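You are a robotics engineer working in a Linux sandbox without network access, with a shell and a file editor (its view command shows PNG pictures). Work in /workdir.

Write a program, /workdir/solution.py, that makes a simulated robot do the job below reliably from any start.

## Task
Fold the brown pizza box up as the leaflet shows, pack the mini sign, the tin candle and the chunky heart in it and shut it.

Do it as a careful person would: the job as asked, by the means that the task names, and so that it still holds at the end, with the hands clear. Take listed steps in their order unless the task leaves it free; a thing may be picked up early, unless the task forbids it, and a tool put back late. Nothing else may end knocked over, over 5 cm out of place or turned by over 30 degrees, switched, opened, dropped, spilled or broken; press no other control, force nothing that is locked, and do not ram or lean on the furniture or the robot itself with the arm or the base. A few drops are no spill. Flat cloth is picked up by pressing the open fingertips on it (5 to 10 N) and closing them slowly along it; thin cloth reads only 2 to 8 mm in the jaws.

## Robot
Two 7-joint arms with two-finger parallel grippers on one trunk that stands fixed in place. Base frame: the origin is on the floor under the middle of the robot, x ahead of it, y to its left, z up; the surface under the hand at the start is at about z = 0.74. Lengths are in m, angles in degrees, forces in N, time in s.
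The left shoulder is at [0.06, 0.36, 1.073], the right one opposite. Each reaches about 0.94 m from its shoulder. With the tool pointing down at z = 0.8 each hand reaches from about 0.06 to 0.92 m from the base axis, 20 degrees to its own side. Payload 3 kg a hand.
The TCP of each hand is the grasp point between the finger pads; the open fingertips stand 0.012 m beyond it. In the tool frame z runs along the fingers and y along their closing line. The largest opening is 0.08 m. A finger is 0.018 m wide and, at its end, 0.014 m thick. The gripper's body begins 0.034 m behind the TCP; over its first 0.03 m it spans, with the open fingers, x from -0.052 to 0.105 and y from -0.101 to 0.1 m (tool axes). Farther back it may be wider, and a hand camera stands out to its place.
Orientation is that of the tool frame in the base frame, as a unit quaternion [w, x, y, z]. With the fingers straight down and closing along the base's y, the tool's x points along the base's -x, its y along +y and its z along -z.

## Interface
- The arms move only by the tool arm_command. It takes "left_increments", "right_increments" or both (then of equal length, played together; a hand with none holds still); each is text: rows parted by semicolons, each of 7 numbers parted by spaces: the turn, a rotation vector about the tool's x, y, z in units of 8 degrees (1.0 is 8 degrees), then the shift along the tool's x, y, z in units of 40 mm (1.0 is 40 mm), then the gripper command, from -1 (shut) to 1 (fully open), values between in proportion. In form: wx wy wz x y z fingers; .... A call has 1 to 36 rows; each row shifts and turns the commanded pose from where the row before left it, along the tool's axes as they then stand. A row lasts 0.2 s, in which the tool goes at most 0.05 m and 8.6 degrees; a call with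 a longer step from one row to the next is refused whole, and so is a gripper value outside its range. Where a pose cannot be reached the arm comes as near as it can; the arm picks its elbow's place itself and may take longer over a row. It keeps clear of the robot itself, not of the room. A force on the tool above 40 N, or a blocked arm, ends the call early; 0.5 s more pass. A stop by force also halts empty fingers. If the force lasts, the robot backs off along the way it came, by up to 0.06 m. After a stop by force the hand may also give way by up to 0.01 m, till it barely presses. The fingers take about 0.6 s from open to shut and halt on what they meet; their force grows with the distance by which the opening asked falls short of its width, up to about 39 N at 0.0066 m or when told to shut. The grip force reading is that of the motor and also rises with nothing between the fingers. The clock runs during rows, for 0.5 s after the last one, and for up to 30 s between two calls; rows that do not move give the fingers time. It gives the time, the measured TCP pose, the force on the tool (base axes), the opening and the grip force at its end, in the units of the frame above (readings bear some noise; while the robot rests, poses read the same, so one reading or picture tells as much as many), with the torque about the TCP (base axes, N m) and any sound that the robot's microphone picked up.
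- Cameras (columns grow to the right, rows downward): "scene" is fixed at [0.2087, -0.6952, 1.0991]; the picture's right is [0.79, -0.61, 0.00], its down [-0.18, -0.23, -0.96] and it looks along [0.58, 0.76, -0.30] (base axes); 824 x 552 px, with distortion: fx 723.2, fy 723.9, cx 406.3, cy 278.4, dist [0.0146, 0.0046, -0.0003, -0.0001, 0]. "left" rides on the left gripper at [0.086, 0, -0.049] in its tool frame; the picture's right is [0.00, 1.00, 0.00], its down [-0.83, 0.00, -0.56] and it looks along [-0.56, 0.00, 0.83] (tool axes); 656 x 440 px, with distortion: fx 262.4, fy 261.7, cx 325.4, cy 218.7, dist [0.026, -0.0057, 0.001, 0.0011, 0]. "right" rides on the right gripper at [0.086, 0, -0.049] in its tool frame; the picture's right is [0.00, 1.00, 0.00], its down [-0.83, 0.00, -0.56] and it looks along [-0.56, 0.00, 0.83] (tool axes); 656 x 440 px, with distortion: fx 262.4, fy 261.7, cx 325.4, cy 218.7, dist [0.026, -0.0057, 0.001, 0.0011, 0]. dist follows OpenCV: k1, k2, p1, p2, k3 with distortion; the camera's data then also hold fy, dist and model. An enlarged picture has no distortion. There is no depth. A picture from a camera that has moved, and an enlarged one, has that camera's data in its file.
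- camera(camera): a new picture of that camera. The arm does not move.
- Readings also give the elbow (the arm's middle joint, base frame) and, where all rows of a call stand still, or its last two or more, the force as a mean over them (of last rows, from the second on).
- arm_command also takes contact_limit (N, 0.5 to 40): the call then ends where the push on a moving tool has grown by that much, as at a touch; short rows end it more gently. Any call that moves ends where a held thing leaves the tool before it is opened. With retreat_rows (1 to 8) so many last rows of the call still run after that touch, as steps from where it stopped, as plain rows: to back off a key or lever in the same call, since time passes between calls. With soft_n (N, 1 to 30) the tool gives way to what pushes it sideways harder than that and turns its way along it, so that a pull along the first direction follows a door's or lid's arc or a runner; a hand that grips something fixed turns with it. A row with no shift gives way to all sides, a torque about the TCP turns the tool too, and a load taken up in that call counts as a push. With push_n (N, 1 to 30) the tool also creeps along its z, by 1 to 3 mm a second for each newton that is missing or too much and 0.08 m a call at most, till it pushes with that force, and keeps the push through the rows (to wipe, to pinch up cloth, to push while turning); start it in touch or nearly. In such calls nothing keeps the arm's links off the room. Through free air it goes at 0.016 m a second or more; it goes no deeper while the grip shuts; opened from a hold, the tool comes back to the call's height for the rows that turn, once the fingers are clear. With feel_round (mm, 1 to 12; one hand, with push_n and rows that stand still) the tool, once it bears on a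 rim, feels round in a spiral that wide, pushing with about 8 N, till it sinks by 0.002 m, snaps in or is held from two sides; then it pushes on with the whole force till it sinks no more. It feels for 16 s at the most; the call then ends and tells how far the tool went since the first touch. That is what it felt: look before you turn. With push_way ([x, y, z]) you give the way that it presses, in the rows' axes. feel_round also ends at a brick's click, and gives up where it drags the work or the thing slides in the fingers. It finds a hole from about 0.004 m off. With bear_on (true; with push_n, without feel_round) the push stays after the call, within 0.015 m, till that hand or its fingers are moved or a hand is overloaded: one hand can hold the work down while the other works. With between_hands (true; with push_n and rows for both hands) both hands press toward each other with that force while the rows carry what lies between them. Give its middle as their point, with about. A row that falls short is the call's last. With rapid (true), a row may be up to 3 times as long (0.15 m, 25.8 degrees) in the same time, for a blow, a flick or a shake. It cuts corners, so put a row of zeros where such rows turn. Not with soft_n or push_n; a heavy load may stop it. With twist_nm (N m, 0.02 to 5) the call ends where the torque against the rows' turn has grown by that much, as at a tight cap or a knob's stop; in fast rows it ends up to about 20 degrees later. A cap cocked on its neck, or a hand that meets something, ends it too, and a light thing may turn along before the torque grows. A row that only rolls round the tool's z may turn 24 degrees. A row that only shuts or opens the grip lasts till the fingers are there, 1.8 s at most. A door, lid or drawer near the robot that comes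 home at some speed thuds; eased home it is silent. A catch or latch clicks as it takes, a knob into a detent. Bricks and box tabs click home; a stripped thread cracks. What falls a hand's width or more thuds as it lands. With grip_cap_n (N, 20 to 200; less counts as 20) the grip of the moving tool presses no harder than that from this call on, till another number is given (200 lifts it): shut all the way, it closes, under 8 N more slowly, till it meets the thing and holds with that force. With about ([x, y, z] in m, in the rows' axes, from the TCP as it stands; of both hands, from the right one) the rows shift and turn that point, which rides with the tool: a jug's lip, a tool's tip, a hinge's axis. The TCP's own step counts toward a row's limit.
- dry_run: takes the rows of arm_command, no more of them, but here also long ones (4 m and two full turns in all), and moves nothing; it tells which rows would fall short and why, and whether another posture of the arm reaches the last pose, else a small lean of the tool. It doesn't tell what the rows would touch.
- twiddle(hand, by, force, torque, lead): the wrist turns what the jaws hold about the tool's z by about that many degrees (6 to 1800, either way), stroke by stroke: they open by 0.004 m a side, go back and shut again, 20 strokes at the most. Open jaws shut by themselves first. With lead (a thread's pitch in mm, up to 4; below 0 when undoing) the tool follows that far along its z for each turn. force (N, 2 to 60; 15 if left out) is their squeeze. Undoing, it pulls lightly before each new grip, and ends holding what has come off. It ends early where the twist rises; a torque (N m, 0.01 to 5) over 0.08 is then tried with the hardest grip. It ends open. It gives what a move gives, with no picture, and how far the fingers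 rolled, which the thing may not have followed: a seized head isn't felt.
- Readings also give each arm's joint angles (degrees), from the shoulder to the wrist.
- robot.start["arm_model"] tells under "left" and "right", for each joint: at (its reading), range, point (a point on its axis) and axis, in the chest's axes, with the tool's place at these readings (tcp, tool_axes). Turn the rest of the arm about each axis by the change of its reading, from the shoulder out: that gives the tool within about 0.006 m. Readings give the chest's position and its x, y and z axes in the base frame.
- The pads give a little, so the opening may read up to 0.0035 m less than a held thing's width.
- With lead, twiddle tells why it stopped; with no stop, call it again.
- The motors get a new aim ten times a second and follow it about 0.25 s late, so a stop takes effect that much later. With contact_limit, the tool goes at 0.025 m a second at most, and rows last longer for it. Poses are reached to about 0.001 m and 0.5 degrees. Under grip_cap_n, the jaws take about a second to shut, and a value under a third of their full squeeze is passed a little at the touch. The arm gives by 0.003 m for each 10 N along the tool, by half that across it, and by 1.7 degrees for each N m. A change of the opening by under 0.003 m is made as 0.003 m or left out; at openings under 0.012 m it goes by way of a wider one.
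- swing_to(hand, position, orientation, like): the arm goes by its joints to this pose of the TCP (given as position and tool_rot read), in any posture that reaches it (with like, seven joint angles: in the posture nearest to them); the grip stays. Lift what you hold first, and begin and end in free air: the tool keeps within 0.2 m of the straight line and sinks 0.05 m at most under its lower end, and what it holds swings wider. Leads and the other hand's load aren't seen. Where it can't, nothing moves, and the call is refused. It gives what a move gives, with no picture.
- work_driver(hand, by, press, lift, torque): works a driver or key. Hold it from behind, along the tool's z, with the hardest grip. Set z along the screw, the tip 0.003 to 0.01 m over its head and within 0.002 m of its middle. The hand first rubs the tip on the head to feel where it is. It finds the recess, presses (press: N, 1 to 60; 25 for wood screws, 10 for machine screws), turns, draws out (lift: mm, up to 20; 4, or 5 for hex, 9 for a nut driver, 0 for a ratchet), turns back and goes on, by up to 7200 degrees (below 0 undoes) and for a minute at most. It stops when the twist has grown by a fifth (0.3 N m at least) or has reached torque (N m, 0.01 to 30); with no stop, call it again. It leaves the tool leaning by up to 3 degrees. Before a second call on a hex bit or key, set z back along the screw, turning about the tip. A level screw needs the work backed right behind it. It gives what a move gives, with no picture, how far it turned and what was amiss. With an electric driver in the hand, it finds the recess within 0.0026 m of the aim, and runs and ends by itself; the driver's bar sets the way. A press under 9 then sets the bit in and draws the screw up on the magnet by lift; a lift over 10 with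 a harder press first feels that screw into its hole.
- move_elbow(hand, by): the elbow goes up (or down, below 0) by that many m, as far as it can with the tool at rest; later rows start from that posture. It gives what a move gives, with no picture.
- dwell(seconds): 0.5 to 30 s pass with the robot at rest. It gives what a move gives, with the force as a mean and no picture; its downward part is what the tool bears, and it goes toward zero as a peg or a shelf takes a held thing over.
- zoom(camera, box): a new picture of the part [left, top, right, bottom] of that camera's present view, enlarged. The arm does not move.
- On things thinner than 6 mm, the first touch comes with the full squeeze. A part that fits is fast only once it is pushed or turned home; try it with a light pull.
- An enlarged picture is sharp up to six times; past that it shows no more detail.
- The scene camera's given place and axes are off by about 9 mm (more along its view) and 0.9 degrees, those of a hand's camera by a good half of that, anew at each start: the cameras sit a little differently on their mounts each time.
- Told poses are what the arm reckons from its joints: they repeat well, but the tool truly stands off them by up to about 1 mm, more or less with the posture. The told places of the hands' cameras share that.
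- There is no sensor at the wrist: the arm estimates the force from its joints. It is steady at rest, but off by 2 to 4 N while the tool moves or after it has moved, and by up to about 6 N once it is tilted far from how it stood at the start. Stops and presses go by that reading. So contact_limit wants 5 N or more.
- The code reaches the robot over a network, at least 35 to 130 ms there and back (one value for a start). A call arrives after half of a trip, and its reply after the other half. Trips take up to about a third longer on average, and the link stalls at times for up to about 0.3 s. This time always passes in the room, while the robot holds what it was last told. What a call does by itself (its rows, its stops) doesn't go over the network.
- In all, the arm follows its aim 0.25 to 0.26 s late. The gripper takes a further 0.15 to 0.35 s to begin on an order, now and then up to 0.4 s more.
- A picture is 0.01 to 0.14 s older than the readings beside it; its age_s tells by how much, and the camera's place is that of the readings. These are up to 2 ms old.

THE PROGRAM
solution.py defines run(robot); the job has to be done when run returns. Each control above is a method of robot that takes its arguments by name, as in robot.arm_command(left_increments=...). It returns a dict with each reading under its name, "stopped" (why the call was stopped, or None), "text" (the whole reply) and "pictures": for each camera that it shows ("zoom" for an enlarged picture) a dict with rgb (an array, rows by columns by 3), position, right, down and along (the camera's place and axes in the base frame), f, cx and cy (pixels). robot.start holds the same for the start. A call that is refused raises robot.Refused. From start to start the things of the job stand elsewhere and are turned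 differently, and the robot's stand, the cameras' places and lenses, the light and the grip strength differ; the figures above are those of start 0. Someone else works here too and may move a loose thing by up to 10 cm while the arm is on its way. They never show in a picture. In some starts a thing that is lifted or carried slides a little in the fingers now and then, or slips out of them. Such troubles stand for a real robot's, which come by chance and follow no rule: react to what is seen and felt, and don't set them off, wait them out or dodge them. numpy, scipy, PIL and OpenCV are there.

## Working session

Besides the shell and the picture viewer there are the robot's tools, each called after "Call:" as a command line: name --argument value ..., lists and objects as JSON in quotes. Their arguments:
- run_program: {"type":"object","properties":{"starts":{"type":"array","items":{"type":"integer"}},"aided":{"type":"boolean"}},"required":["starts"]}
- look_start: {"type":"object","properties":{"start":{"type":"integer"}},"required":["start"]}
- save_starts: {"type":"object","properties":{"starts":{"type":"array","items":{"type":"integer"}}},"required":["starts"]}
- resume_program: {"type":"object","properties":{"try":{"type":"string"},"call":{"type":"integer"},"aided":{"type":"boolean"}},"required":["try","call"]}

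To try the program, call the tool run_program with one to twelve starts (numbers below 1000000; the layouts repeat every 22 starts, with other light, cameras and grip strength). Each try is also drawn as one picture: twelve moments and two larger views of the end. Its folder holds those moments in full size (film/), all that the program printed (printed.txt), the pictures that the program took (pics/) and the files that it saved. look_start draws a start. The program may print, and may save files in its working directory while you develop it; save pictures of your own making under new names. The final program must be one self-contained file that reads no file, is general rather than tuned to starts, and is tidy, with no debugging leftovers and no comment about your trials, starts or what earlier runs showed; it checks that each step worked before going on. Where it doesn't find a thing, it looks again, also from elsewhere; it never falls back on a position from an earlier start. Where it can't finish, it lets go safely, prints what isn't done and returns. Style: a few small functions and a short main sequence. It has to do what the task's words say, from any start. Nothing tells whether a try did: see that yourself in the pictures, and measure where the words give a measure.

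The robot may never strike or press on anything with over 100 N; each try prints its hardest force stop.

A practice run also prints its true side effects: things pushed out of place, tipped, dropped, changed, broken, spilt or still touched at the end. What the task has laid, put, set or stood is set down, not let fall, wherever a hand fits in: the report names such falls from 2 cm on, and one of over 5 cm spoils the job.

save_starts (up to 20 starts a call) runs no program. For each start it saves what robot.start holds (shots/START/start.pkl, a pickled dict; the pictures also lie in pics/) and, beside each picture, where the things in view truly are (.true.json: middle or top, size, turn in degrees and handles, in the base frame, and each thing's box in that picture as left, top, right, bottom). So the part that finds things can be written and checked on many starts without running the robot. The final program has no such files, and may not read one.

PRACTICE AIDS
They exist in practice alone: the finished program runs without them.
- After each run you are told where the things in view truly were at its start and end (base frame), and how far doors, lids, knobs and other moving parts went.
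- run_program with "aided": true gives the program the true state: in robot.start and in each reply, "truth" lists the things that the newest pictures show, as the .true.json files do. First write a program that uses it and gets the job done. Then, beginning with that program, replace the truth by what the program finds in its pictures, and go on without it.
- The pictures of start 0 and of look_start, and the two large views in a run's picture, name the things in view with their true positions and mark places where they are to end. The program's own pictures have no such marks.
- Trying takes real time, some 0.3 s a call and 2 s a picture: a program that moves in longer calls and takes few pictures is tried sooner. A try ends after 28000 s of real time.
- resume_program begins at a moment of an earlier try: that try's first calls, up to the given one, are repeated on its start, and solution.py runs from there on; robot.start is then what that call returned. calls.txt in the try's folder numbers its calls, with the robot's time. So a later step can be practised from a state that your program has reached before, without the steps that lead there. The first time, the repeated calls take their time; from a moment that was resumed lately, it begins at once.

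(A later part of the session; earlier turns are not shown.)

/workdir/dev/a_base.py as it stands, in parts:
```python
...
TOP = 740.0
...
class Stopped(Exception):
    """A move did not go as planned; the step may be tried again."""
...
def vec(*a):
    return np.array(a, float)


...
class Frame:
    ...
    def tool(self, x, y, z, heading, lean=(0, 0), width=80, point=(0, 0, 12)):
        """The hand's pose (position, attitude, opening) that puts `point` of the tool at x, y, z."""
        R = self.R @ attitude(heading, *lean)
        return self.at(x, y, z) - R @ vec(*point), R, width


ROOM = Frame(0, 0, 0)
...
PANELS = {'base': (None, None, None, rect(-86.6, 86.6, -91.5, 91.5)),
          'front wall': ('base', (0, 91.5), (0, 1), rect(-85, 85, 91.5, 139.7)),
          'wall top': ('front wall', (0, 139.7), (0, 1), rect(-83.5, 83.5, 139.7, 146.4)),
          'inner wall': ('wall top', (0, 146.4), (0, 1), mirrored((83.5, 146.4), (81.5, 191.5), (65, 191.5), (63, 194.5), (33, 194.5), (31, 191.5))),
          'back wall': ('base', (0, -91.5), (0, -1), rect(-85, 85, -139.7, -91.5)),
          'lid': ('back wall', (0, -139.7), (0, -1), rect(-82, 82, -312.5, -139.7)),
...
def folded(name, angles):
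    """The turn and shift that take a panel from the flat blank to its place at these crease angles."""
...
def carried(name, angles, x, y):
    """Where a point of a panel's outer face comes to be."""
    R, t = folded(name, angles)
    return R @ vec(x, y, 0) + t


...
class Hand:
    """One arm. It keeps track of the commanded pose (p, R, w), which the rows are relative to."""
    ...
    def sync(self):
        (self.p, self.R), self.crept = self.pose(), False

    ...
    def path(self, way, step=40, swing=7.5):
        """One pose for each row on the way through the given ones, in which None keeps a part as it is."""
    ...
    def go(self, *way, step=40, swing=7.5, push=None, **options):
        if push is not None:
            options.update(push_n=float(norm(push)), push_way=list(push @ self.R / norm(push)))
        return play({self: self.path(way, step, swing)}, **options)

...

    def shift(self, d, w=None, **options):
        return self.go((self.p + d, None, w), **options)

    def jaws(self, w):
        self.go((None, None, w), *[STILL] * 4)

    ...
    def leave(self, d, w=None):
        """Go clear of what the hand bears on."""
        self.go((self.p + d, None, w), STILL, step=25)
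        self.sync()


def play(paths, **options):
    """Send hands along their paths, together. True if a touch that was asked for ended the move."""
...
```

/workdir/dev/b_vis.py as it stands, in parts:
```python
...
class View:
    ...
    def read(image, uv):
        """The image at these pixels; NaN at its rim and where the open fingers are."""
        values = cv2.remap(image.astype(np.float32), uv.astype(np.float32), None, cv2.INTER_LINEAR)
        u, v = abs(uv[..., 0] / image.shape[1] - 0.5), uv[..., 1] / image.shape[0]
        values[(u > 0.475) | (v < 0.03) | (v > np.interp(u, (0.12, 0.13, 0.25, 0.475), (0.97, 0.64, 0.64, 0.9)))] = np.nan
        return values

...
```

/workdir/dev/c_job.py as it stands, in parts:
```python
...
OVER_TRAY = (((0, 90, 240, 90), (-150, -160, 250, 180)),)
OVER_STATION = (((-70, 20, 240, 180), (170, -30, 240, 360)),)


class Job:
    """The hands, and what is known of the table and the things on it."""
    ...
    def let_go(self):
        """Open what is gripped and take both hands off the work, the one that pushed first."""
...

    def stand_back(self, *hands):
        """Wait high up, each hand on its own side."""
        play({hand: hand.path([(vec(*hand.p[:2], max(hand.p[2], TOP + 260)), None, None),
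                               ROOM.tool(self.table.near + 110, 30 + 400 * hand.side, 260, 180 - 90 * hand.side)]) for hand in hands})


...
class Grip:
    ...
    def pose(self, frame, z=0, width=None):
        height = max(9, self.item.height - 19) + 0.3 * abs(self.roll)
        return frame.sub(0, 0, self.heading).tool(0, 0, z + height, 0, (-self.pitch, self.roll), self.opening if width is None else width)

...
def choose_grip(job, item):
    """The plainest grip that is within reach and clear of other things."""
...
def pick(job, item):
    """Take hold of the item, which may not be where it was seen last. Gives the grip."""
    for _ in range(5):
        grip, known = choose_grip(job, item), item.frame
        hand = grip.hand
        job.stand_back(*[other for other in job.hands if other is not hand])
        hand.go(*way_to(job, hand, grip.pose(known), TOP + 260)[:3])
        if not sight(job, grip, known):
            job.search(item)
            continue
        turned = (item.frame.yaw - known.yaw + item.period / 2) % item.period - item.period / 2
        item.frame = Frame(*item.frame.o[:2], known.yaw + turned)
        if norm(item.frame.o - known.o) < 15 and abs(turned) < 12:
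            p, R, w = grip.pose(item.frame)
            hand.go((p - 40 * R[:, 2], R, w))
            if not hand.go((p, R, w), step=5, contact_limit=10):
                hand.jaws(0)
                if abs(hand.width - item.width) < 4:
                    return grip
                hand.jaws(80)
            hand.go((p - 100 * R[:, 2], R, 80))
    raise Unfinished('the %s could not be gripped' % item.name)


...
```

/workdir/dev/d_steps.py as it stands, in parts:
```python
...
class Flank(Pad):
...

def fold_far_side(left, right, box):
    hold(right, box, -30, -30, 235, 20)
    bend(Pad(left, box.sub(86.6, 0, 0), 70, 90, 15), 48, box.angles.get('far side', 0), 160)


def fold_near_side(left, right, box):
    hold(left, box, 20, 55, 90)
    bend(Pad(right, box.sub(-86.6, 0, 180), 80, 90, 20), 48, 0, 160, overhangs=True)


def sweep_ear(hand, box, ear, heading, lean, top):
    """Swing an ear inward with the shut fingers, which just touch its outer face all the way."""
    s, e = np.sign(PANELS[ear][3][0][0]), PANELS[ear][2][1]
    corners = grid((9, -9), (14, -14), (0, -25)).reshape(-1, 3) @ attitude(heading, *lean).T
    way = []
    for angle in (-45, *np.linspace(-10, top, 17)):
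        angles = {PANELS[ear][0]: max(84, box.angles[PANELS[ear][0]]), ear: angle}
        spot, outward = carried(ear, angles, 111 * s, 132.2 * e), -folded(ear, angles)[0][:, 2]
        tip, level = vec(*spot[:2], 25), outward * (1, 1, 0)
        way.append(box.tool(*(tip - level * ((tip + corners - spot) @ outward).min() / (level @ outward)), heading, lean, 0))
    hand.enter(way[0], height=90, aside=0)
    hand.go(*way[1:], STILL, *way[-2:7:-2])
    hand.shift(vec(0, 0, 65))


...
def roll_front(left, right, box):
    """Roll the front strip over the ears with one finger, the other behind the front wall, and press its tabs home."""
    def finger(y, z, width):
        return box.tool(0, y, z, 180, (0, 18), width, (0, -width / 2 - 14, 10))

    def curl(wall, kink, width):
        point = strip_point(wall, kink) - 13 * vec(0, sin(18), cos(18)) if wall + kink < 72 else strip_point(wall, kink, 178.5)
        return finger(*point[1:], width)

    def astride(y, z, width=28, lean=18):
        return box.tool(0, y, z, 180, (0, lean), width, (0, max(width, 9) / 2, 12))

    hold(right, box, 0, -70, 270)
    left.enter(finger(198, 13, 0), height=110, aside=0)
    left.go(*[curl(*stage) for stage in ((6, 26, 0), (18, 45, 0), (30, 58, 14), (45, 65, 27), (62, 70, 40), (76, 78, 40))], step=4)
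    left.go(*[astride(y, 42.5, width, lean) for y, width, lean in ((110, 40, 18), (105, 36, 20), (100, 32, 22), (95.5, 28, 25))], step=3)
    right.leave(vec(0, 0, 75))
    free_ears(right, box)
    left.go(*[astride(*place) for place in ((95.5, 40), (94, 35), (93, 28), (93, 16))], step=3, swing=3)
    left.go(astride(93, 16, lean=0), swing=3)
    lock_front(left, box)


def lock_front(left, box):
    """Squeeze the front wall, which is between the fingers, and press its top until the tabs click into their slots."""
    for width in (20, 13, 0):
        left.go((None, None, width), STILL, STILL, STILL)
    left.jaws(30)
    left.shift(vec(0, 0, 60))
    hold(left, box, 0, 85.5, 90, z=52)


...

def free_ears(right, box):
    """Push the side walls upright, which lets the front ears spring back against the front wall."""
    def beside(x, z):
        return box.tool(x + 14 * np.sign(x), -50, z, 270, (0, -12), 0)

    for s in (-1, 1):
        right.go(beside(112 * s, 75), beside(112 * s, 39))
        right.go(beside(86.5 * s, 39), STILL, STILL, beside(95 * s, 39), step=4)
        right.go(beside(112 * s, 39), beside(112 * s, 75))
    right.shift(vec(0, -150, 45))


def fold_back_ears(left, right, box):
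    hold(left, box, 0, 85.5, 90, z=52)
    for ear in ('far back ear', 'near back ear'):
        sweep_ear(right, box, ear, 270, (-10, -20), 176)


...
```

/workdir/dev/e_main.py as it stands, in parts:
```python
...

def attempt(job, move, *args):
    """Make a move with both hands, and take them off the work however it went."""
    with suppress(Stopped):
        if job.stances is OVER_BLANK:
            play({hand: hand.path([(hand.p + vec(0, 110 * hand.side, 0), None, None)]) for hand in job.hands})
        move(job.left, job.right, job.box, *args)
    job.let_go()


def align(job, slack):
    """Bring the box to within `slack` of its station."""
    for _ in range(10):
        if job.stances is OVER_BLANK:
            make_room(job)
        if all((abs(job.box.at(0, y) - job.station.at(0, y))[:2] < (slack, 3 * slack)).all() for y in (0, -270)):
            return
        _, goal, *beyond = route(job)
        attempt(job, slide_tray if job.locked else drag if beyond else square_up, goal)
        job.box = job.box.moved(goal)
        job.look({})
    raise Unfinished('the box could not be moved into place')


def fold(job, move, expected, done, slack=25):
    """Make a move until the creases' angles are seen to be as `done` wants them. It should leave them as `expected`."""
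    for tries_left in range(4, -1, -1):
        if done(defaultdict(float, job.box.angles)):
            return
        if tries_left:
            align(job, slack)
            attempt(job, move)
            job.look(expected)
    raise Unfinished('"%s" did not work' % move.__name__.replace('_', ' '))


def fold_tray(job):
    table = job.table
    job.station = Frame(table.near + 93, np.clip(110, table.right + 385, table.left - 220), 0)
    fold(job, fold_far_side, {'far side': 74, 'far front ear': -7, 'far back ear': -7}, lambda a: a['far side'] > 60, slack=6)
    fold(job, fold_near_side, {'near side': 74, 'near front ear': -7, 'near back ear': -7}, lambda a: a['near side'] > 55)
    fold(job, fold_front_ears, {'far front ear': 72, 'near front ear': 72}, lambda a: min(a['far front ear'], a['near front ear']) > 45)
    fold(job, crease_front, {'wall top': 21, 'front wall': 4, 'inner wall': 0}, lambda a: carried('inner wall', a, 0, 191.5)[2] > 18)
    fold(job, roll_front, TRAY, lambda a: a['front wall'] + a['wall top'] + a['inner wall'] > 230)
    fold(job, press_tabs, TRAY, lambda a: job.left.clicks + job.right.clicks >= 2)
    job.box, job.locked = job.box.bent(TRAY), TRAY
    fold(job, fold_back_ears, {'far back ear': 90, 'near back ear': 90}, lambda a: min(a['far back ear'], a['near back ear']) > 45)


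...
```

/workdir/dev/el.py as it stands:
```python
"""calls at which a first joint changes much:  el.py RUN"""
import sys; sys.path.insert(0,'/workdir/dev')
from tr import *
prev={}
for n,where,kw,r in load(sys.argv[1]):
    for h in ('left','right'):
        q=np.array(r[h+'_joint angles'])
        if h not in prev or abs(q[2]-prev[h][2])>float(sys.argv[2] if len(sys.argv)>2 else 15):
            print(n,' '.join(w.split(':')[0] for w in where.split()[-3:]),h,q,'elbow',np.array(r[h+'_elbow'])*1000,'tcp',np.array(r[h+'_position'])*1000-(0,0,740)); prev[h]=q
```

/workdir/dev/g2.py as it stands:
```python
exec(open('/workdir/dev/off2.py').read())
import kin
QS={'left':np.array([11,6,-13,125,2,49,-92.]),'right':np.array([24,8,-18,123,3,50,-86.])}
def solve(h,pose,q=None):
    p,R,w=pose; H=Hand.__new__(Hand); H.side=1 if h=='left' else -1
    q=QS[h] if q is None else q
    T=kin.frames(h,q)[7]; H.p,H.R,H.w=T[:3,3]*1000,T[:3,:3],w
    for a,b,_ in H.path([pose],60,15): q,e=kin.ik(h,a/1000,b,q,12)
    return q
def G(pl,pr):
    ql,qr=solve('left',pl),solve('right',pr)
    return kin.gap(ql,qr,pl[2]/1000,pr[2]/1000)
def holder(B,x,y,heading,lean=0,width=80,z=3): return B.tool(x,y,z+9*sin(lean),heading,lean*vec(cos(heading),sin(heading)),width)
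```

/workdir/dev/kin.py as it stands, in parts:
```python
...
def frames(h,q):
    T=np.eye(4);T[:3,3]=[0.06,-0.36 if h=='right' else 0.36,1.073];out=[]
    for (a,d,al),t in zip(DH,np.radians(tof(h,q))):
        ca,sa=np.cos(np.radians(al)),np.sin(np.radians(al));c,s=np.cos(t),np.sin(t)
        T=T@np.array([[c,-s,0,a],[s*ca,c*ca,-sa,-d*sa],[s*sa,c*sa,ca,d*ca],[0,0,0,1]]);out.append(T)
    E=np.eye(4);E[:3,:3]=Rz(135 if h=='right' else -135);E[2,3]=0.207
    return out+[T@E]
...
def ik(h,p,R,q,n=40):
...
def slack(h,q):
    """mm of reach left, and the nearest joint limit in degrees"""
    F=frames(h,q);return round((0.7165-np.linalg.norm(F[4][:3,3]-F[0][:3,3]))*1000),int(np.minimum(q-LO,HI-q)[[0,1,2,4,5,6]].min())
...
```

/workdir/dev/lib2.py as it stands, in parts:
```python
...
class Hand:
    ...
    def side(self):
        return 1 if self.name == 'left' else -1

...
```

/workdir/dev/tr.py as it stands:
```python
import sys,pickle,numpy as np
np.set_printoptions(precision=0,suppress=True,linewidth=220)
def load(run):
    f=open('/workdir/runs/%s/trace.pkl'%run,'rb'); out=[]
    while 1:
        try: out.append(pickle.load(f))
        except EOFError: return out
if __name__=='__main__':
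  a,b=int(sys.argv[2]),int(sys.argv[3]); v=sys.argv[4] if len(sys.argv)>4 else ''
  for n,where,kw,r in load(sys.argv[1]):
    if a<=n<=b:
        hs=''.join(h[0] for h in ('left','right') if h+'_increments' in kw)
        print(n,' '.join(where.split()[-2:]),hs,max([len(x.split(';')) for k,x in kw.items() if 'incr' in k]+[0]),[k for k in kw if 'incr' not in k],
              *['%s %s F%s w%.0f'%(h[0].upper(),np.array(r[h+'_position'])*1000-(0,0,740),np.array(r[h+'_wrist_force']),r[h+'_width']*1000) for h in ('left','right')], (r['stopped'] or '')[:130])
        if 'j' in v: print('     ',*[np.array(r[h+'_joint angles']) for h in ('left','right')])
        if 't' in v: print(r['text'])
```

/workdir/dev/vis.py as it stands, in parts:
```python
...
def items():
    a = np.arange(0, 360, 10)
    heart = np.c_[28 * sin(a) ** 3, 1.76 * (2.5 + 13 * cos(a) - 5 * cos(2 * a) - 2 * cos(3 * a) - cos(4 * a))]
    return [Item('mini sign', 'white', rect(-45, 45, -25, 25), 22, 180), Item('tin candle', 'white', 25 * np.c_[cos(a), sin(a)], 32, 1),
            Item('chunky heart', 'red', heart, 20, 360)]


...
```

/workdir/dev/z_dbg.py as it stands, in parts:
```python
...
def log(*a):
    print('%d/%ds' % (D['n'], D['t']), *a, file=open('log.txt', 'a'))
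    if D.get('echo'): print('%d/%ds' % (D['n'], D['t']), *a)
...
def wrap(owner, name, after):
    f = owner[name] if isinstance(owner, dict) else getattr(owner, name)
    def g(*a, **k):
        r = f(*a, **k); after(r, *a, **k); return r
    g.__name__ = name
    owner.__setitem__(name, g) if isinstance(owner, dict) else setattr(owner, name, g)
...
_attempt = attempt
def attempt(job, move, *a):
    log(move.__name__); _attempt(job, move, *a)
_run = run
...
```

```bash
cd /workdir
cat > dev/sw.py <<'E'
"""replay a trace with other elbow postures:  sw.py RUN"""
import sys; sys.path.insert(0,'/workdir/dev')
import numpy as np, kin
from tr import load
from scipy.spatial.transform import Rotation as Rot
H=('left','right')
def poses(run):
    """moves -> list of per-row {hand:(p,R,w)}"""
    prev=None; moves=[]
    for n,where,kw,r in load(run):
        names=[w.split(':')[0] for w in where.split()]
        if prev and any(h+'_increments' in kw for h in H):
            P={}
            for h in H:
                p=np.array(prev[h+'_position']); q=prev[h+'_tool_rot']; R=Rot.from_quat([*q[1:],q[0]]).as_matrix(); out=[(p,R,prev[h+'_width'])]
                if h+'_increments' in kw:
                    rows=np.array([x.split() for x in kw[h+'_increments'].split(';')],float)
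                    if r['stopped'] and 'row ' in r['stopped']: rows=rows[:int(r['stopped'].split('row ')[1].split()[0])]
                    for x in rows:
                        p=p+R@x[3:6]*.04; R=R@Rot.from_rotvec(np.radians(x[:3]*8)).as_matrix(); out.append((p,R,(x[6]+1)*.04))
                P[h]=out
            N=max(map(len,P.values()))
            if not moves or 'views' in moves[-1][2] and 'views' not in names: moves.append([n,[],None,set()])
            moves[-1][1]+=[(n,{h:P[h][min(i,len(P[h])-1)] for h in H}) for i in range(1,N)]; moves[-1][2]=names; moves[-1][3]|=set(names)
        prev=r
    return moves
def test(rows,like,dx):
    d=np.array([dx/1000,0,0]); q={}; best=((999,),0); lim={h:(999,) for h in H}; reach={h:999 for h in H}
    for h in H:
        p,R,w=rows[0][1][h]; c=[]
        for q7 in (-150,-90,-30,30,90):
            qq,e=kin.ik(h,p+d,R,np.r_[like[h],q7],60); c.append((e>1e-3,np.abs(qq[:6]-like[h]).sum(),qq))
        q[h]=min(c,key=lambda c:c[:2])[2]
    for k,(n,P) in enumerate(rows):
        for h in H:
            q[h],e=kin.ik(h,P[h][0]+d,P[h][1],q[h],6)
            m=np.minimum(q[h]-kin.LO,kin.HI-q[h]); m[3]=kin.HI[3]-q[h][3]; lim[h]=min(lim[h],(int(m.min()),int(m.argmin())+1)); reach[h]=min(reach[h],kin.slack(h,q[h])[0])
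        if k%2==0: best=min(best,(kin.gap(q['left'],q['right'],P['left'][2],P['right'][2]),n))
    return '%4d %-7s %-7s @%-3d L%3d/j%d R%3d/j%d r%3d'%(*best[0],best[1],*lim['left'],*lim['right'],min(reach.values()))
if __name__=='__main__':
    KEY='drag square_up fold_far_side fold_near_side fold_front_ears crease_front roll_front fold_back_ears fold_far_wing fold_near_wing fold_flap lift_lid raise_back slide_tray tuck_wings press_lid'.split()
    likes=[np.array(eval(a),float) for a in sys.argv[3:]]; done={}
    for n,rows,_,names in poses(sys.argv[1]):
        for k in KEY:
            if k in names: done[k]=rows
    for k,rows in done.items():
        for dx in eval(sys.argv[2]): print('%-15s %3d'%(k,dx),' | '.join(test(rows,{h:l for h in H},dx) for l in likes),flush=True)
E
time python3 dev/sw.py 106_start11 "[-50,50]" "[10,8,-10,125,0,50]" "[-55,25,62,125,-25,55]" "[-55,40,72,125,-40,62]"
```

```text
drag            -50   26 wrist5  wrist5  @198 L 35/j4 R 16/j6 r215 |   59 body    body    @198 L 36/j4 R 17/j6 r212 |   59 body    body    @198 L 38/j4 R  0/j7 r205
drag             50   35 wrist5  wrist5  @198 L 51/j2 R 31/j6 r125 |   59 body    body    @198 L 46/j2 R 30/j6 r125 |   59 body    body    @198 L 39/j2 R 35/j7 r119
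square_up       -50  198 body    wrist5  @55  L  4/j4 R 41/j2 r 73 |  188 wrist5  wrist5  @55  L 10/j4 R 38/j2 r 70 |  223 wrist5  wrist5  @58  L  4/j4 R 35/j2 r 68
square_up        50  199 body    wrist5  @55  L 21/j4 R 14/j2 r -3 |  203 body    wrist5  @55  L 22/j4 R 14/j2 r -3 |  203 body    wrist5  @55  L 25/j4 R 14/j2 r -3
fold_far_side   -50   42 body    block   @87  L 38/j4 R 33/j6 r160 |   42 body    block   @87  L 38/j4 R 36/j4 r161 |   42 body    block   @87  L 33/j2 R 38/j4 r155
fold_far_side    50   42 body    block   @87  L 44/j2 R 43/j6 r 64 |   42 body    block   @87  L 33/j2 R 44/j2 r 64 |   42 body    block   @87  L 23/j2 R 34/j2 r 61
fold_near_side  -50  -44 wrist5  wrist5  @114 L 36/j4 R  0/j6 r225 |   58 block   block   @114 L 36/j4 R  7/j6 r233 |   58 block   block   @114 L 39/j4 R 29/j4 r208
fold_near_side   50   -3 wrist5  block   @117 L 55/j2 R 18/j6 r157 |   41 wrist5  block   @117 L 46/j2 R 18/j6 r146 |   57 wrist5  block   @117 L 36/j2 R 36/j2 r139
fold_front_ears -50   39 wrist5  wrist5  @130 L 14/j4 R 40/j4 r169 |  146 block   block   @127 L 11/j4 R 41/j4 r168 |  146 block   block   @127 L 16/j4 R 42/j2 r158
fold_front_ears  50   46 wrist5  wrist5  @130 L 30/j4 R 51/j2 r 74 |  146 block   block   @127 L 29/j4 R 42/j2 r 71 |  146 block   block   @127 L 24/j2 R 32/j2 r 67
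crease_front    -50   25 wrist5  wrist5  @145 L 35/j4 R 41/j4 r160 |   51 body    link7   @155 L 35/j4 R 42/j4 r146 |   51 body    link7   @155 L 37/j4 R 37/j2 r142
crease_front     50    6 wrist5  wrist5  @155 L 56/j4 R 44/j2 r 81 |   51 body    link7   @155 L 55/j2 R 35/j2 r 74 |   51 body    link7   @155 L 47/j2 R 27/j2 r 70
roll_front      -50   15 wrist5  wrist5  @239 L 41/j4 R 36/j4 r 86 |   26 body    block   @239 L 42/j4 R 30/j2 r 77 |   26 body    block   @239 L 43/j4 R 29/j2 r 77
roll_front       50   17 wrist5  wrist5  @239 L 55/j2 R 21/j2 r -1 |   26 body    block   @239 L 49/j2 R 15/j2 r -2 |   26 body    block   @239 L 46/j2 R 11/j2 r -2
fold_back_ears  -50   -7 wrist5  wrist5  @329 L 35/j4 R 17/j6 r135 |   54 block   block   @329 L 36/j4 R  0/j6 r101 |   54 block   block   @329 L 39/j4 R 32/j2 r119
fold_back_ears   50  -13 wrist5  wrist5  @329 L 56/j4 R 28/j6 r 49 |   54 block   block   @329 L 54/j2 R 26/j2 r 45 |   54 block   block   @329 L 42/j2 R 19/j2 r 41
slide_tray      -50   -5 wrist5  body    @448 L 38/j4 R 33/j4 r174 |   30 body    body    @450 L 40/j4 R 34/j4 r167 |   30 body    body    @450 L 41/j4 R 36/j2 r164
slide_tray       50  -14 fore2   body    @446 L 48/j2 R 48/j4 r 86 |   15 wrist5  body    @450 L 40/j2 R 41/j2 r 82 |   26 wrist5  body    @450 L 33/j2 R 34/j2 r 79
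fold_far_wing   -50   12 block   body    @350 L 29/j6 R 36/j4 r199 |   12 block   body    @350 L 31/j4 R 37/j2 r191 |   12 block   body    @350 L 34/j4 R 35/j2 r177
fold_far_wing    50   12 block   body    @350 L 39/j6 R 48/j2 r109 |   12 block   body    @350 L 43/j6 R 36/j2 r107 |   12 block   body    @350 L 37/j2 R 25/j2 r101
fold_near_wing  -50   -4 wrist5  wrist5  @386 L 38/j4 R  0/j6 r170 |   47 block   body    @385 L 38/j4 R  0/j6 r172 |   47 block   body    @385 L 32/j2 R 19/j4 r157
fold_near_wing   50   18 wrist5  block   @389 L 43/j2 R 16/j6 r 91 |   47 block   body    @385 L 31/j2 R 11/j6 r 89 |   47 block   body    @385 L 21/j2 R 34/j4 r 83
fold_flap       -50    6 wrist5  wrist5  @410 L 37/j4 R 38/j4 r181 |   55 block   block   @410 L 36/j4 R 39/j4 r180 |   55 block   block   @410 L 37/j2 R 36/j2 r163
fold_flap        50    0 wrist5  wrist5  @409 L 45/j2 R 54/j2 r104 |   55 block   block   @410 L 35/j2 R 39/j2 r100 |   55 block   block   @410 L 25/j2 R 27/j2 r 93
lift_lid        -50   14 fore2   wrist5  @423 L 36/j4 R 38/j4 r144 |   68 wrist6b body    @423 L 36/j4 R 39/j4 r137 |   68 wrist6b body    @423 L 38/j4 R 41/j4 r135
lift_lid         50   -2 fore2   wrist5  @423 L 56/j4 R 58/j2 r 69 |   68 wrist6b body    @423 L 57/j2 R 55/j2 r 64 |   68 wrist6b body    @423 L 50/j2 R 47/j2 r 62
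raise_back      -50   52 wrist5  block   @436 L 36/j4 R 33/j4 r175 |   73 wrist5  body    @440 L 34/j4 R 27/j3 r172 |   86 block   f-      @436 L 36/j4 R 33/j4 r164
raise_back       50   51 wrist5  wrist5  @436 L 56/j4 R 48/j4 r 97 |   86 block   f-      @436 L 44/j2 R 45/j2 r 95 |   86 block   f-      @436 L 29/j2 R 32/j2 r 89
tuck_wings      -50   55 wrist6a wrist5  @538 L  0/j4 R 24/j4 r 94 |   80 block   body    @538 L  0/j4 R 20/j4 r 94 |   80 block   body    @538 L  0/j5 R 21/j4 r 94
tuck_wings       50   49 wrist5  wrist5  @530 L  1/j1 R 39/j2 r 39 |   89 block   body    @538 L  0/j1 R 30/j2 r 18 |   89 block   body    @538 L  0/j1 R 20/j2 r 18
press_lid       -50   -9 f-      body    @541 L 44/j4 R 36/j6 r 83 | -106 body    f+      @551 L 22/j2 R 44/j6 r 79 |   -9 f-      body    @541 L 14/j2 R 47/j4 r 77
press_lid        50   -9 f-      body    @541 L 27/j2 R 46/j6 r -3 |   -9 f-      body    @541 L 15/j2 R 49/j6 r -3 |   -9 f-      body    @541 L 13/j2 R 46/j2 r -3
real	0m28.177s
user	0m28.102s
sys	0m0.113s
```

```bash
cd /workdir && cat > dev/ed.py <<'E'
def sub(f,a,b):
    f='/workdir/dev/'+{'a':'a_base','b':'b_vis','c':'c_job','d':'d_steps','e':'e_main','z':'z_dbg'}[f]+'.py'
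    s=open(f).read(); assert s.count(a)==1,(f,a,s.count(a)); open(f,'w').write(s.replace(a,b))
def cut(f,a,b,new=''):
    f='/workdir/dev/'+{'a':'a_base','b':'b_vis','c':'c_job','d':'d_steps','e':'e_main','z':'z_dbg'}[f]+'.py'
    s=open(f).read(); assert s.count(a)==1,(f,a,s.count(a)); i=s.index(a); j=s.index(b,i) if b else len(s); open(f,'w').write(s[:i]+new+s[j:])
E
python3 - <<'E'
exec(open('/workdir/dev/ed.py').read())
sub('a','''    def shift(self, d, w=None, **options):''','''    def take_posture(self, joints):
        """Keep the tool where it is, and bring the first six joints as near to these angles as that allows."""
        with suppress(self.robot.Refused):
            self.reply = self.other.reply = self.robot.swing_to(hand=self.name, position=list(self.read('position')), orientation=list(self.read('tool_rot')),
                                                                like=[*joints, self.read('joint angles')[6]])
            self.sync()

    def shift(self, d, w=None, **options):''')
sub('c','''OVER_STATION = (((-70, 20, 240, 180), (170, -30, 240, 360)),)
''','''OVER_STATION = (((-70, 20, 240, 180), (170, -30, 240, 360)),)
# With the elbows out, the wrists keep clear of each other when the hands work side by side.
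ELBOWS_UP, ELBOWS_OUT = (-12, 10, 12, 125, 0, 50), (-60, 40, 72, 125, -40, 62)
''')
cut('c','    def stand_back(self, *hands):','\n\n# ----','''    def stand_back(self, posture):
        """Wait high up, each hand on its own side."""
        play({hand: hand.path([(vec(*hand.p[:2], max(hand.p[2], TOP + 260)), None, None),
                               ROOM.tool(self.table.near + 90, 30 + 400 * hand.side, 260, 180 - 90 * hand.side)]) for hand in self.hands})
        for hand in self.hands:
            if abs(hand.read('joint angles')[:3] - posture[:3]).max() > 20:
                hand.take_posture(posture)
''')
sub('c','''        grip, known = choose_grip(job, item), item.frame
        hand = grip.hand
        job.stand_back(*[other for other in job.hands if other is not hand])
''','''        job.stand_back(ELBOWS_UP)
        grip, known = choose_grip(job, item), item.frame
        hand = grip.hand
''')
cut('e','def attempt(job, move, *args):','def align(','''def attempt(job, posture, move, *args):
    """Make a move with both hands, and take them off the work however it went."""
    with suppress(Stopped):
        job.stand_back(posture)
        move(job.left, job.right, job.box, *args)
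    job.let_go()


''')
sub('e','attempt(job, slide_tray if','attempt(job, ELBOWS_UP, slide_tray if')
sub('e','attempt(job, move)','attempt(job, ELBOWS_OUT, move)')
sub('z','''def attempt(job, move, *a):
    log(move.__name__); _attempt(job, move, *a)''','''def attempt(job, posture, move, *a):
    log(move.__name__); _attempt(job, posture, move, *a)''')
sub('d',"box.angles.get('far side', 0), 160)","box.angles.get('far side', 0), 173)")
sub('d',"box.sub(-86.6, 0, 180), 80, 90, 20), 48, 0, 160,","box.sub(-86.6, 0, 180), 68, 90, 15), 48, 0, 173,")
sub('d','''def fold_far_side(''','''# The sides are bent nearly flat, so that they spring back to upright.
def fold_far_side(''')
sub('d','''    for angle in (-45, *np.linspace(-10, top, 17)):
        angles = {PANELS[ear][0]: max(84, box.angles[PANELS[ear][0]]), ear: angle}
        spot, outward = carried(ear, angles, 111 * s, 132.2 * e), -folded(ear, angles)[0][:, 2]
''','''    for angle in (-60, -45, -30, -20, *np.linspace(-10, top, 17)):
        angles = {PANELS[ear][0]: 88, ear: angle}
        spot, outward = carried(ear, angles, 111 * s, e * np.interp(angle, (-60, -10), (116, 132.2))), -folded(ear, angles)[0][:, 2]
''')
sub('d','*way[-2:7:-2])','*way[-2:10:-2])')
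sub('d','''    right.leave(vec(0, 0, 75))
    free_ears(right, box)
    left.go(*[astride(*place) for place in ((95.5, 40), (94, 35), (93, 28), (93, 16))], step=3, swing=3)
''','''    left.go(*[astride(*place) for place in ((95.5, 40), (94, 35), (93, 28), (93, 16))], step=3, swing=3)
    right.leave(vec(0, 0, 75))
    right.shift(vec(0, -150, 45))
''')
cut('d','def free_ears(','def fold_back_ears(')
sub('d','''    left.jaws(30)
    left.shift(vec(0, 0, 60))
''','''    if left.width > 13:
        raise Stopped('the inner wall is stuck')
    left.jaws(30)
    left.shift(vec(0, 0, 60))
''')
sub('e',"{'far side': 74, 'far front ear': -7, 'far back ear': -7}, lambda a: a['far side'] > 60","{'far side': 88, 'far front ear': -34, 'far back ear': -34}, lambda a: a['far side'] > 78")
sub('e',"{'near side': 74, 'near front ear': -7, 'near back ear': -7}, lambda a: a['near side'] > 55","{'near side': 88, 'near front ear': -34, 'near back ear': -34}, lambda a: a['near side'] > 70")
E
cat > /tmp/a.py <<'E'
exec(open('/workdir/dev/g2.py').read())
for near in (455,555):
  for h,s in (('left',1),('right',-1)):
    p,R,w=ROOM.tool(near+90,30+400*s,260,180-90*s); Q=[]
    for like in (ELBOWS_UP,ELBOWS_OUT):
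        q,e=kin.ik(h,p/1000,R,np.r_[like,-80.],80); Q.append(q); print(near,h,q,e)
    print('  dev',np.array([kin.frames(h,Q[0]+t*(Q[1]-Q[0]))[7][:3,3]*1000-p for t in (.25,.5,.75)]).round().tolist())
E
python3 /tmp/a.py
```

```text
455 left [-17.1044  -5.6826   8.801  134.4521   1.1143  51.1692 -99.0446] 1.5112777936597098e-06
455 left [-106.2921   29.3987  102.3139  132.5703  -33.949    59.1829  -73.1979] 1.7328586084803957e-05
  dev [[-17.0, 1.0, -68.0], [-28.0, -10.0, -101.0], [-19.0, -17.0, -80.0]]
455 right [-13.4228  -6.5764  12.1088 135.3785   1.7684  51.0646 -92.5028] 2.9868345874468154e-05
455 right [-101.5461   28.3219  104.167   133.6163  -32.6736   58.4548  -66.9961] 6.585243932370424e-05
  dev [[-17.0, -3.0, -67.0], [-28.0, 5.0, -99.0], [-20.0, 14.0, -78.0]]
555 left [-16.1784  10.5382   9.775  114.1698  -2.1607  55.4595 -95.3392] 1.533687753147324e-05
555 left [-73.4861  31.6085  74.9492 112.3355 -34.5148  63.2848 -73.8312] 1.9886146394182813e-05
  dev [[-8.0, -6.0, -39.0], [-11.0, -11.0, -56.0], [-8.0, -12.0, -43.0]]
555 right [-12.6951   9.926   12.1949 115.1075  -2.5555  55.2029 -89.2131] 0.00014073963048810996
555 right [-68.5488  30.7688  75.4549 113.3023 -33.8489  62.7483 -68.2793] 1.1974570472828257e-06
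  dev [[-8.0, 5.0, -37.0], [-12.0, 9.0, -53.0], [-9.0, 10.0, -41.0]]
```

```bash
cd /workdir && python3 - <<'E'
exec(open('/workdir/dev/ed.py').read())
sub('c','ROOM.tool(self.table.near + 90, 30 + 400 * hand.side','ROOM.tool(660, 30 + 400 * hand.side')
sub('c','(-12, 10, 12, 125, 0, 50), (-60, 40, 72, 125, -40, 62)','(-14, 12, 11, 113, -2, 55), (-70, 38, 78, 112, -42, 66)')
E
sh dev/build res 106_start11 71 <<'E'
def go(job):
    def show(t): log(t, *[(h.read('joint angles'), h.read('elbow')*1000, h.pose()[0]) for h in job.hands])
    def swing(self, joints, f=Hand.take_posture):
        r = self.reply; f(self, joints); log('swing', self.reply is not r)
    Hand.take_posture = swing
    job.stand_back(ELBOWS_UP); show('up')
    job.stand_back(ELBOWS_OUT); show('out')
    job.stand_back(ELBOWS_UP); show('up')
    def after(r, job, posture, move, *a): show('  after')
    wrap(globals(), 'attempt', after)
    fold_tray(job)
E
```

```text
(no output)
```

Call:
resume_program --try "106_start11" --call 71 --aided true

```text
start 11: the program ran to its end; ended at 574 s after 199 calls; force stops 4, the hardest at 45 N; side effects: none; picture: runs/108_start11/film.png
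truly, at the start (base frame, m): brown pizza box middle [0.666, 0.022, 0.741], turned -157.0 degrees; mini sign middle [0.59, -0.268, 0.751], turned -66.0 degrees; brown pizza box inside top [0.666, 0.021, 0.743], turned -157.0 degrees; tin candle middle [0.913, -0.368, 0.756], turned -59.0 degrees; chunky heart middle [0.661, 0.318, 0.75], turned 42.0 degrees; brown pizza box left front ear middle [0.721, 0.174, 0.741], turned to -0.0 degrees (shut 90.0, open 0.0); brown pizza box inner wall middle [0.599, 0.179, 0.741], turned to 0.0 degrees (shut 90.0, open 0.0); brown pizza box wall top middle [0.609, 0.154, 0.741], turned to -0.0 degrees (shut 90.0, open 0.0); brown pizza box front wall middle [0.62, 0.129, 0.741], turned to -0.0 degrees (shut 90.0, open 0.0); brown pizza box left side middle [0.767, 0.066, 0.741], turned to 0.0 degrees (shut 90.0, open 0.0); brown pizza box right front ear middle [0.518, 0.087, 0.741], turned to -0.0 degrees (shut 90.0, open 0.0); brown pizza box right side middle [0.564, -0.021, 0.741], turned to 0.0 degrees (shut 90.0, open 0.0); brown pizza box right lid wing middle [0.663, -0.228, 0.741], turned to 0.0 degrees (shut 90.0, open 0.0); brown pizza box left back ear middle [0.813, -0.04, 0.741], turned to 0.0 degrees (shut 90.0, open 0.0); brown pizza box back wall middle [0.711, -0.084, 0.741], turned to -0.0 degrees (shut 90.0, open 0.0); brown pizza box right back ear middle [0.609, -0.127, 0.741], turned to 0.0 degrees (shut 90.0, open 0.0)
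truly, at the end (base frame, m): brown pizza box middle [0.603, 0.107, 0.742], turned -179.0 degrees; mini sign middle [0.548, -0.371, 0.751], turned -66.0 degrees; brown pizza box inside top [0.603, 0.105, 0.743], turned -179.0 degrees; tin candle middle [0.913, -0.368, 0.756], turned -59.0 degrees; chunky heart middle [0.739, 0.341, 0.75], turned 44.0 degrees; brown pizza box inner wall middle [0.6, 0.225, 0.81], turned to 1.5 degrees (shut 90.0, open 0.0); brown pizza box wall top middle [0.6, 0.228, 0.783], turned to 42.4 degrees (shut 90.0, open 0.0); brown pizza box left front ear middle [0.664, 0.203, 0.771], turned to 77.8 degrees (shut 90.0, open 0.0); brown pizza box front wall middle [0.6, 0.213, 0.76], turned to 51.6 degrees (shut 90.0, open 0.0); brown pizza box right front ear middle [0.538, 0.199, 0.77], turned to 79.4 degrees (shut 90.0, open 0.0); brown pizza box lid flap middle [0.611, -0.225, 0.742], turned to 0.1 degrees (shut 90.0, open 0.0); brown pizza box lid middle [0.609, -0.119, 0.741], turned to 0.0 degrees (shut 90.0, open 0.0); brown pizza box left lid wing middle [0.709, -0.12, 0.742], turned to 0.2 degrees (shut 90.0, open 0.0); brown pizza box right lid wing middle [0.508, -0.125, 0.742], turned to 0.2 degrees (shut 90.0, open 0.0); brown pizza box left side middle [0.695, 0.109, 0.765], turned to 77.6 degrees (shut 90.0, open 0.0); brown pizza box right side middle [0.512, 0.105, 0.765], turned to 79.7 degrees (shut 90.0, open 0.0)
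truly, parts that move: brown pizza box left front ear turns from 90 (shut) to 0 (open) degrees: -0 at the start, -33.8 to 108.5 on the way, 77.8 at the end; brown pizza box inner wall turns from 90 (shut) to 0 (open) degrees: 0 at the start, 0 to 10 on the way, 1.5 at the end; brown pizza box wall top turns from 90 (shut) to 0 (open) degrees: -0 at the start, -0 to 78.3 on the way, 42.4 at the end; brown pizza box front wall turns from 90 (shut) to 0 (open) degrees: -0 at the start, -0 to 92.5 on the way, 51.6 at the end; brown pizza box left side turns from 90 (shut) to 0 (open) degrees: 0 at the start, 0 to 149.4 on the way, 77.6 at the end; brown pizza box right front ear turns from 90 (shut) to 0 (open) degrees: -0 at the start, -44.4 to 114.8 on the way, 79.4 at the end; brown pizza box right side turns from 90 (shut) to 0 (open) degrees: 0 at the start, 0 to 152.4 on the way, 79.7 at the end; brown pizza box right lid wing turns from 90 (shut) to 0 (open) degrees: 0 at the start, 0 to 0.3 on the way, 0.2 at the end
ay([ 348.9, -335. , 1221.9]), array([594.2,  38.7, 856. ]))
213/432s  look [596.  110.7   1.5] err [-0.2  1.3 -0.3] wt=28(26) FW=5(4) iw=-3(1)
213/432s roll_front
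222/460s   STOP stopped in row 10 (left hand): the force on the tool passed its limit at 45 N (the readings are from after the stop); the commanded pose is now the me 
224/464s   after (array([-33.3,  28.1,  46.7, 129. ,  -3. ,  26.9,  12.9]), array([ 259. ,  418.9, 1325. ]), array([595.9, 192. , 866.9])) (array([ -8.3,  53. ,  55.5,  95.5, -49.8,  59.3, -27.9]), array([ 347. , -332.9, 1225.8]), array([599.8,  39.9, 869.4]))
227/467s  look [597.1 110.6   1.4] err [-0.6  1.2 -0.3] fs=77(78) ns=77(80) ffe=63(76) nfe=61(78) FW=53(46) wt=-3(42) iw=46(2)
227/467s roll_front
236/495s   STOP stopped in row 8 (left hand): the force on the tool passed its limit at 44 N (the readings are from after the stop); the commanded pose is now the mea 
238/499s   after (array([-32.2,  27. ,  45.1, 129. ,  -1.3,  27.4,  11.3]), array([ 256. ,  414.9, 1327.9]), array([596.1, 199. , 867.2])) (array([ -8.7,  53.4,  55.9,  95.7, -50.3,  59.2, -27.1]), array([ 348.1, -335. , 1224. ]), array([599.3,  40.1, 868.3]))
241/502s  look [598.5 109.6   1.3] err [-0.9  1.3 -0.3] fs=76(78) ns=79(80) ffe=90(78) nfe=89(79) FW=55(50) wt=7(42) iw=36(2)
241/502s roll_front
243/507s swing True
251/531s   STOP stopped in row 7 (left hand): the force on the tool passed its limit at 42 N (the readings are from after the stop); the commanded pose is now the mea 
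253/534s   after (array([-41. ,  32.2,  53.1, 128.5, -14.6,  28.4,  20.9]), array([ 261.9,  448. , 1313.9]), array([596.5, 198.7, 867.2])) (array([ -8.7,  53.6,  55.9,  95.3, -50.4,  59.4, -27.2]), array([ 349. , -335. , 1223.1]), array([601.8,  39.3, 868.6]))
256/538s  look [600.  109.2   1.2] err [-0.7  1.6 -0.4] fs=76(78) ns=80(80) ffe=90(78) nfe=90(79) FW=55(51) wt=6(42) iw=36(2)
256/538s roll_front
265/566s   STOP stopped in row 8 (left hand): the force on the tool passed its limit at 45 N (the readings are from after the stop); the commanded pose is now the mea 
267/569s   after (array([-41.1,  33. ,  53.2, 127.9, -15.6,  28.8,  21.3]), array([ 264. ,  450.9, 1311. ]), array([599.5, 198.3, 867.2])) (array([ -8.5,  53.9,  56. ,  94.7, -50.5,  60.2, -27.4]), array([ 349.2, -334.1, 1222. ]), array([603.1,  39.2, 868.7]))
270/573s  look [602.3 108.6   1.1] err [-1.   1.7 -0.2] fs=76(78) ns=81(80) ffe=90(78) nfe=90(79) FW=54(52) wt=19(42) iw=25(2)
Not done "roll front" did not work
```

```bash
cd /workdir && sed 's/array//g' runs/108_start11/log.txt | cut -c1-230 | head -32; python3 dev/tr.py 108_start11 214 223 | cut -c1-220;  python3 dev/tr.py 108_start11 72 190 | grep -E "bend:9[0-9][0-9] [lr] (24|7) " | cut -c1-200; ls runs/108_start11/film
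```

```text
73/145s swing True
74/146s swing True
74/146s up (([-11.3,  13.1,   5. , 110.2,  -1.1,  57. , -96. ]), ([ 210. ,  382.8, 1362.1]), ([ 660.8,  429.3, 1012.6])) (([ -9.3,  12.1,   9. , 111.7,  -2.7,  56.3, -89.1]), ([ 206.1, -370.9, 1365. ]), ([ 659.5, -369.9, 1013.2]))
76/150s swing True
77/152s swing True
77/152s out (([-63.3,  25.3,  62.9, 109.9, -26.1,  60.5, -79.4]), ([ 201. ,  478.1, 1343. ]), ([ 660. ,  429.8, 1012.3])) (([-58.7,  24.6,  63.7, 111. , -25.6,  59.8, -74.1]), ([ 209.1, -463.1, 1345. ]), ([ 660.1, -370. , 1012.1])
79/155s swing True
80/157s swing True
80/157s up (([-27.5,  13.6,  22.2, 110.9,  -6. ,  56.4, -92.7]), ([ 206. ,  401.1, 1362. ]), ([ 659.7,  430.1, 1012.7])) (([-19.4,  12.9,  19.4, 111.6,  -4.9,  56.3, -87.4]), ([ 207. , -383.1, 1364. ]), ([ 660.2, -369.9, 1012.1]))
80/157s fold_far_side
82/160s swing True
83/162s swing True
115/219s   STOP the fingertip kept slipping off the panel's edge 
118/224s   after (([-26.5,  51.2,  48.2,  93.4, -26.6,  50.9, -62.6]), ([ 339.1,  430. , 1228. ]), ([722.4, 172.8, 869.3])) (([  5.6,  38. ,  33.1, 113.5, -37.7,  18.3,   8.6]), ([ 303.9, -291. , 1279.1]), ([563.3,  71.4, 854.1]))
121/227s  look [592.4 109.7   2.9] err [-0.2  0.5 -0.4] fs=36(1) ffe=-7(0) fbe=-10()
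121/227s square_up
123/232s swing True
124/233s swing True
129/248s   after (([ -3.3,   6. ,  12.6, 145.1,  -1.4,  32.3,  10.6]), ([ 174. ,  349.1, 1379. ]), ([502.9, 284.7, 872. ])) (([16. , 40.3,  3.7, 90.6, -4.9, 46.2, 22.1]), ([ 315. , -281.8, 1261. ]), ([ 733. , -130.9,  871. ]))
132/252s  look [597.8 109.6  -0.2] err [ 0.2  1.  -0.5] 
132/252s fold_far_side
134/257s swing True
135/259s swing True
154/301s   after (([-29.1,  51.9,  51.7,  94.2, -23.9,  60.8, -62.1]), ([ 336. ,  440.1, 1228.1]), ([683.9, 173.1, 869.9])) (([  5.9,  38.2,  33.1, 113.2, -38.9,  18.3,  10.3]), ([ 304.1, -290.1, 1278.9]), ([563.3,  74.3, 855. ]))
157/305s  look [595.  111.3   1.2] err [ 0.1  0.7 -0.6] fs=79(80) ffe=-26(-26) fbe=-23()
157/305s fold_near_side
159/309s swing True
169/335s   after (([-27.2,  35.7,  47.6, 117.6, -38.5,  43.7, -44.2]), ([ 292.2,  411. , 1297. ]), ([612.1, 168.1, 855.9])) (([ -9.5,  34.4,  47.3, 124.4, -81. ,  20.1,   8.2]), ([ 291.8, -337. , 1302.1]), ([502.7,  45.4, 869.7]))
172/338s  look [595.8 110.8   1.5] err [ 0.5  0.6 -0.5] ns=80(80) nfe=-34(-34) nbe=-8()
172/338s fold_front_ears
184/370s   after (([-59.5,  28.6,  66.3, 140.8, -24.5,  27.8, -63.2]), ([ 217. ,  477.2, 1334.9]), ([534.5, 237.6, 870.2])) (([-23.1,  47.3,  57. , 109.8, -50.8,  52.7, -31.8]), ([ 329., -400., 1254.]), ([597.9, -64.6, 855.7]))
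187/372s  look [595.4 111.    1.4] err [ 0.1  0.8 -0.6] ffe=71(71) nfe=70(71)
214 fold:1254 stand_back:661 lr 6 [] L [661. 430. 271.] F[-1. -0. -1.] w80 R [ 663. -370.  272.] F[ 0.  0. -1.] w80 
215 hold:881 enter:252 r 16 [] L [661. 429. 272.] F[-0.  0. -1.] w80 R [598.  41.  17.] F[ 1. -1. -0.] w80 
216 touch:245 shift:235 r 18 ['contact_limit'] L [661. 429. 272.] F[ 0.  1. -1.] w80 R [599.  41.  15.] F[ 1. -0.  0.] w80 stopped in row 11 (right hand): the force on the tool changed by as much as was asked; the comman
217 roll_front:1041 hold:884 r 4 ['bear_on', 'push_n', 'push_way'] L [660. 429. 272.] F[ 0.  0. -1.] w80 R [598.  40.  15.] F[-3. -5. 27.] w80 
218 roll_front:1042 enter:252 l 18 [] L [590. 325.  18.] F[-0.  0.  0.] w0 R [599.  41.  15.] F[-3. -5. 28.] w80 
219 fold:1254 roll_front:1043 l 36 [] L [593. 220.  70.] F[1. 1. 3.] w40 R [599.  41.  15.] F[-2. -3. 27.] w80 
220 fold:1254 roll_front:1043 l 1 [] L [593. 217.  69.] F[1. 2. 2.] w40 R [599.  41.  15.] F[-2. -4. 27.] w80 
221 fold:1254 roll_front:1044 l 8 [] L [594. 199.  61.] F[-1.  0.  7.] w28 R [599.  41.  15.] F[-2. -4. 27.] w80 
222 fold:1254 roll_front:1045 l 12 [] L [596. 192.  60.] F[0. 0. 5.] w29 R [600.  41.  15.] F[-1. -2.  3.] w80 stopped in row 10 (left hand): the force on the tool passed its limit at 45 N (the readings are from after th
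223 let_go:656 leave:256 l 4 [] L [596. 192. 127.] F[-0.  0. -3.] w28 R [600.  41.  15.] F[-0. -1.  3.] w80 
150 fold_far_side:980 bend:973 l 24 [] L [629. 173.  45.] F[-1. -0. 27.] w44 R [563.  78.  17.] F[-2. -2. 28.] w80 
151 fold_far_side:980 bend:974 l 7 [] L [659. 173.  63.] F[-1. -1. -2.] w52 R [563.  78.  17.] F[-4. -3. 28.] w80 
165 fold_near_side:985 bend:973 r 24 [] L [615. 166.  15.] F[-1.  2. 28.] w80 R [562.  48.  41.] F[-8. -5. 24.] w45 
166 fold_near_side:985 bend:974 r 7 [] L [615. 166.  15.] F[-3.  2. 29.] w80 R [526.  46.  64.] F[ 1. -2. -2.] w52 
00_142s.png
01_158s.png
02_189s.png
03_212s.png
04_239s.png
05_267s.png
06_316s.png
07_352s.png
08_392s.png
09_439s.png
10_519s.png
11_574s.png
```

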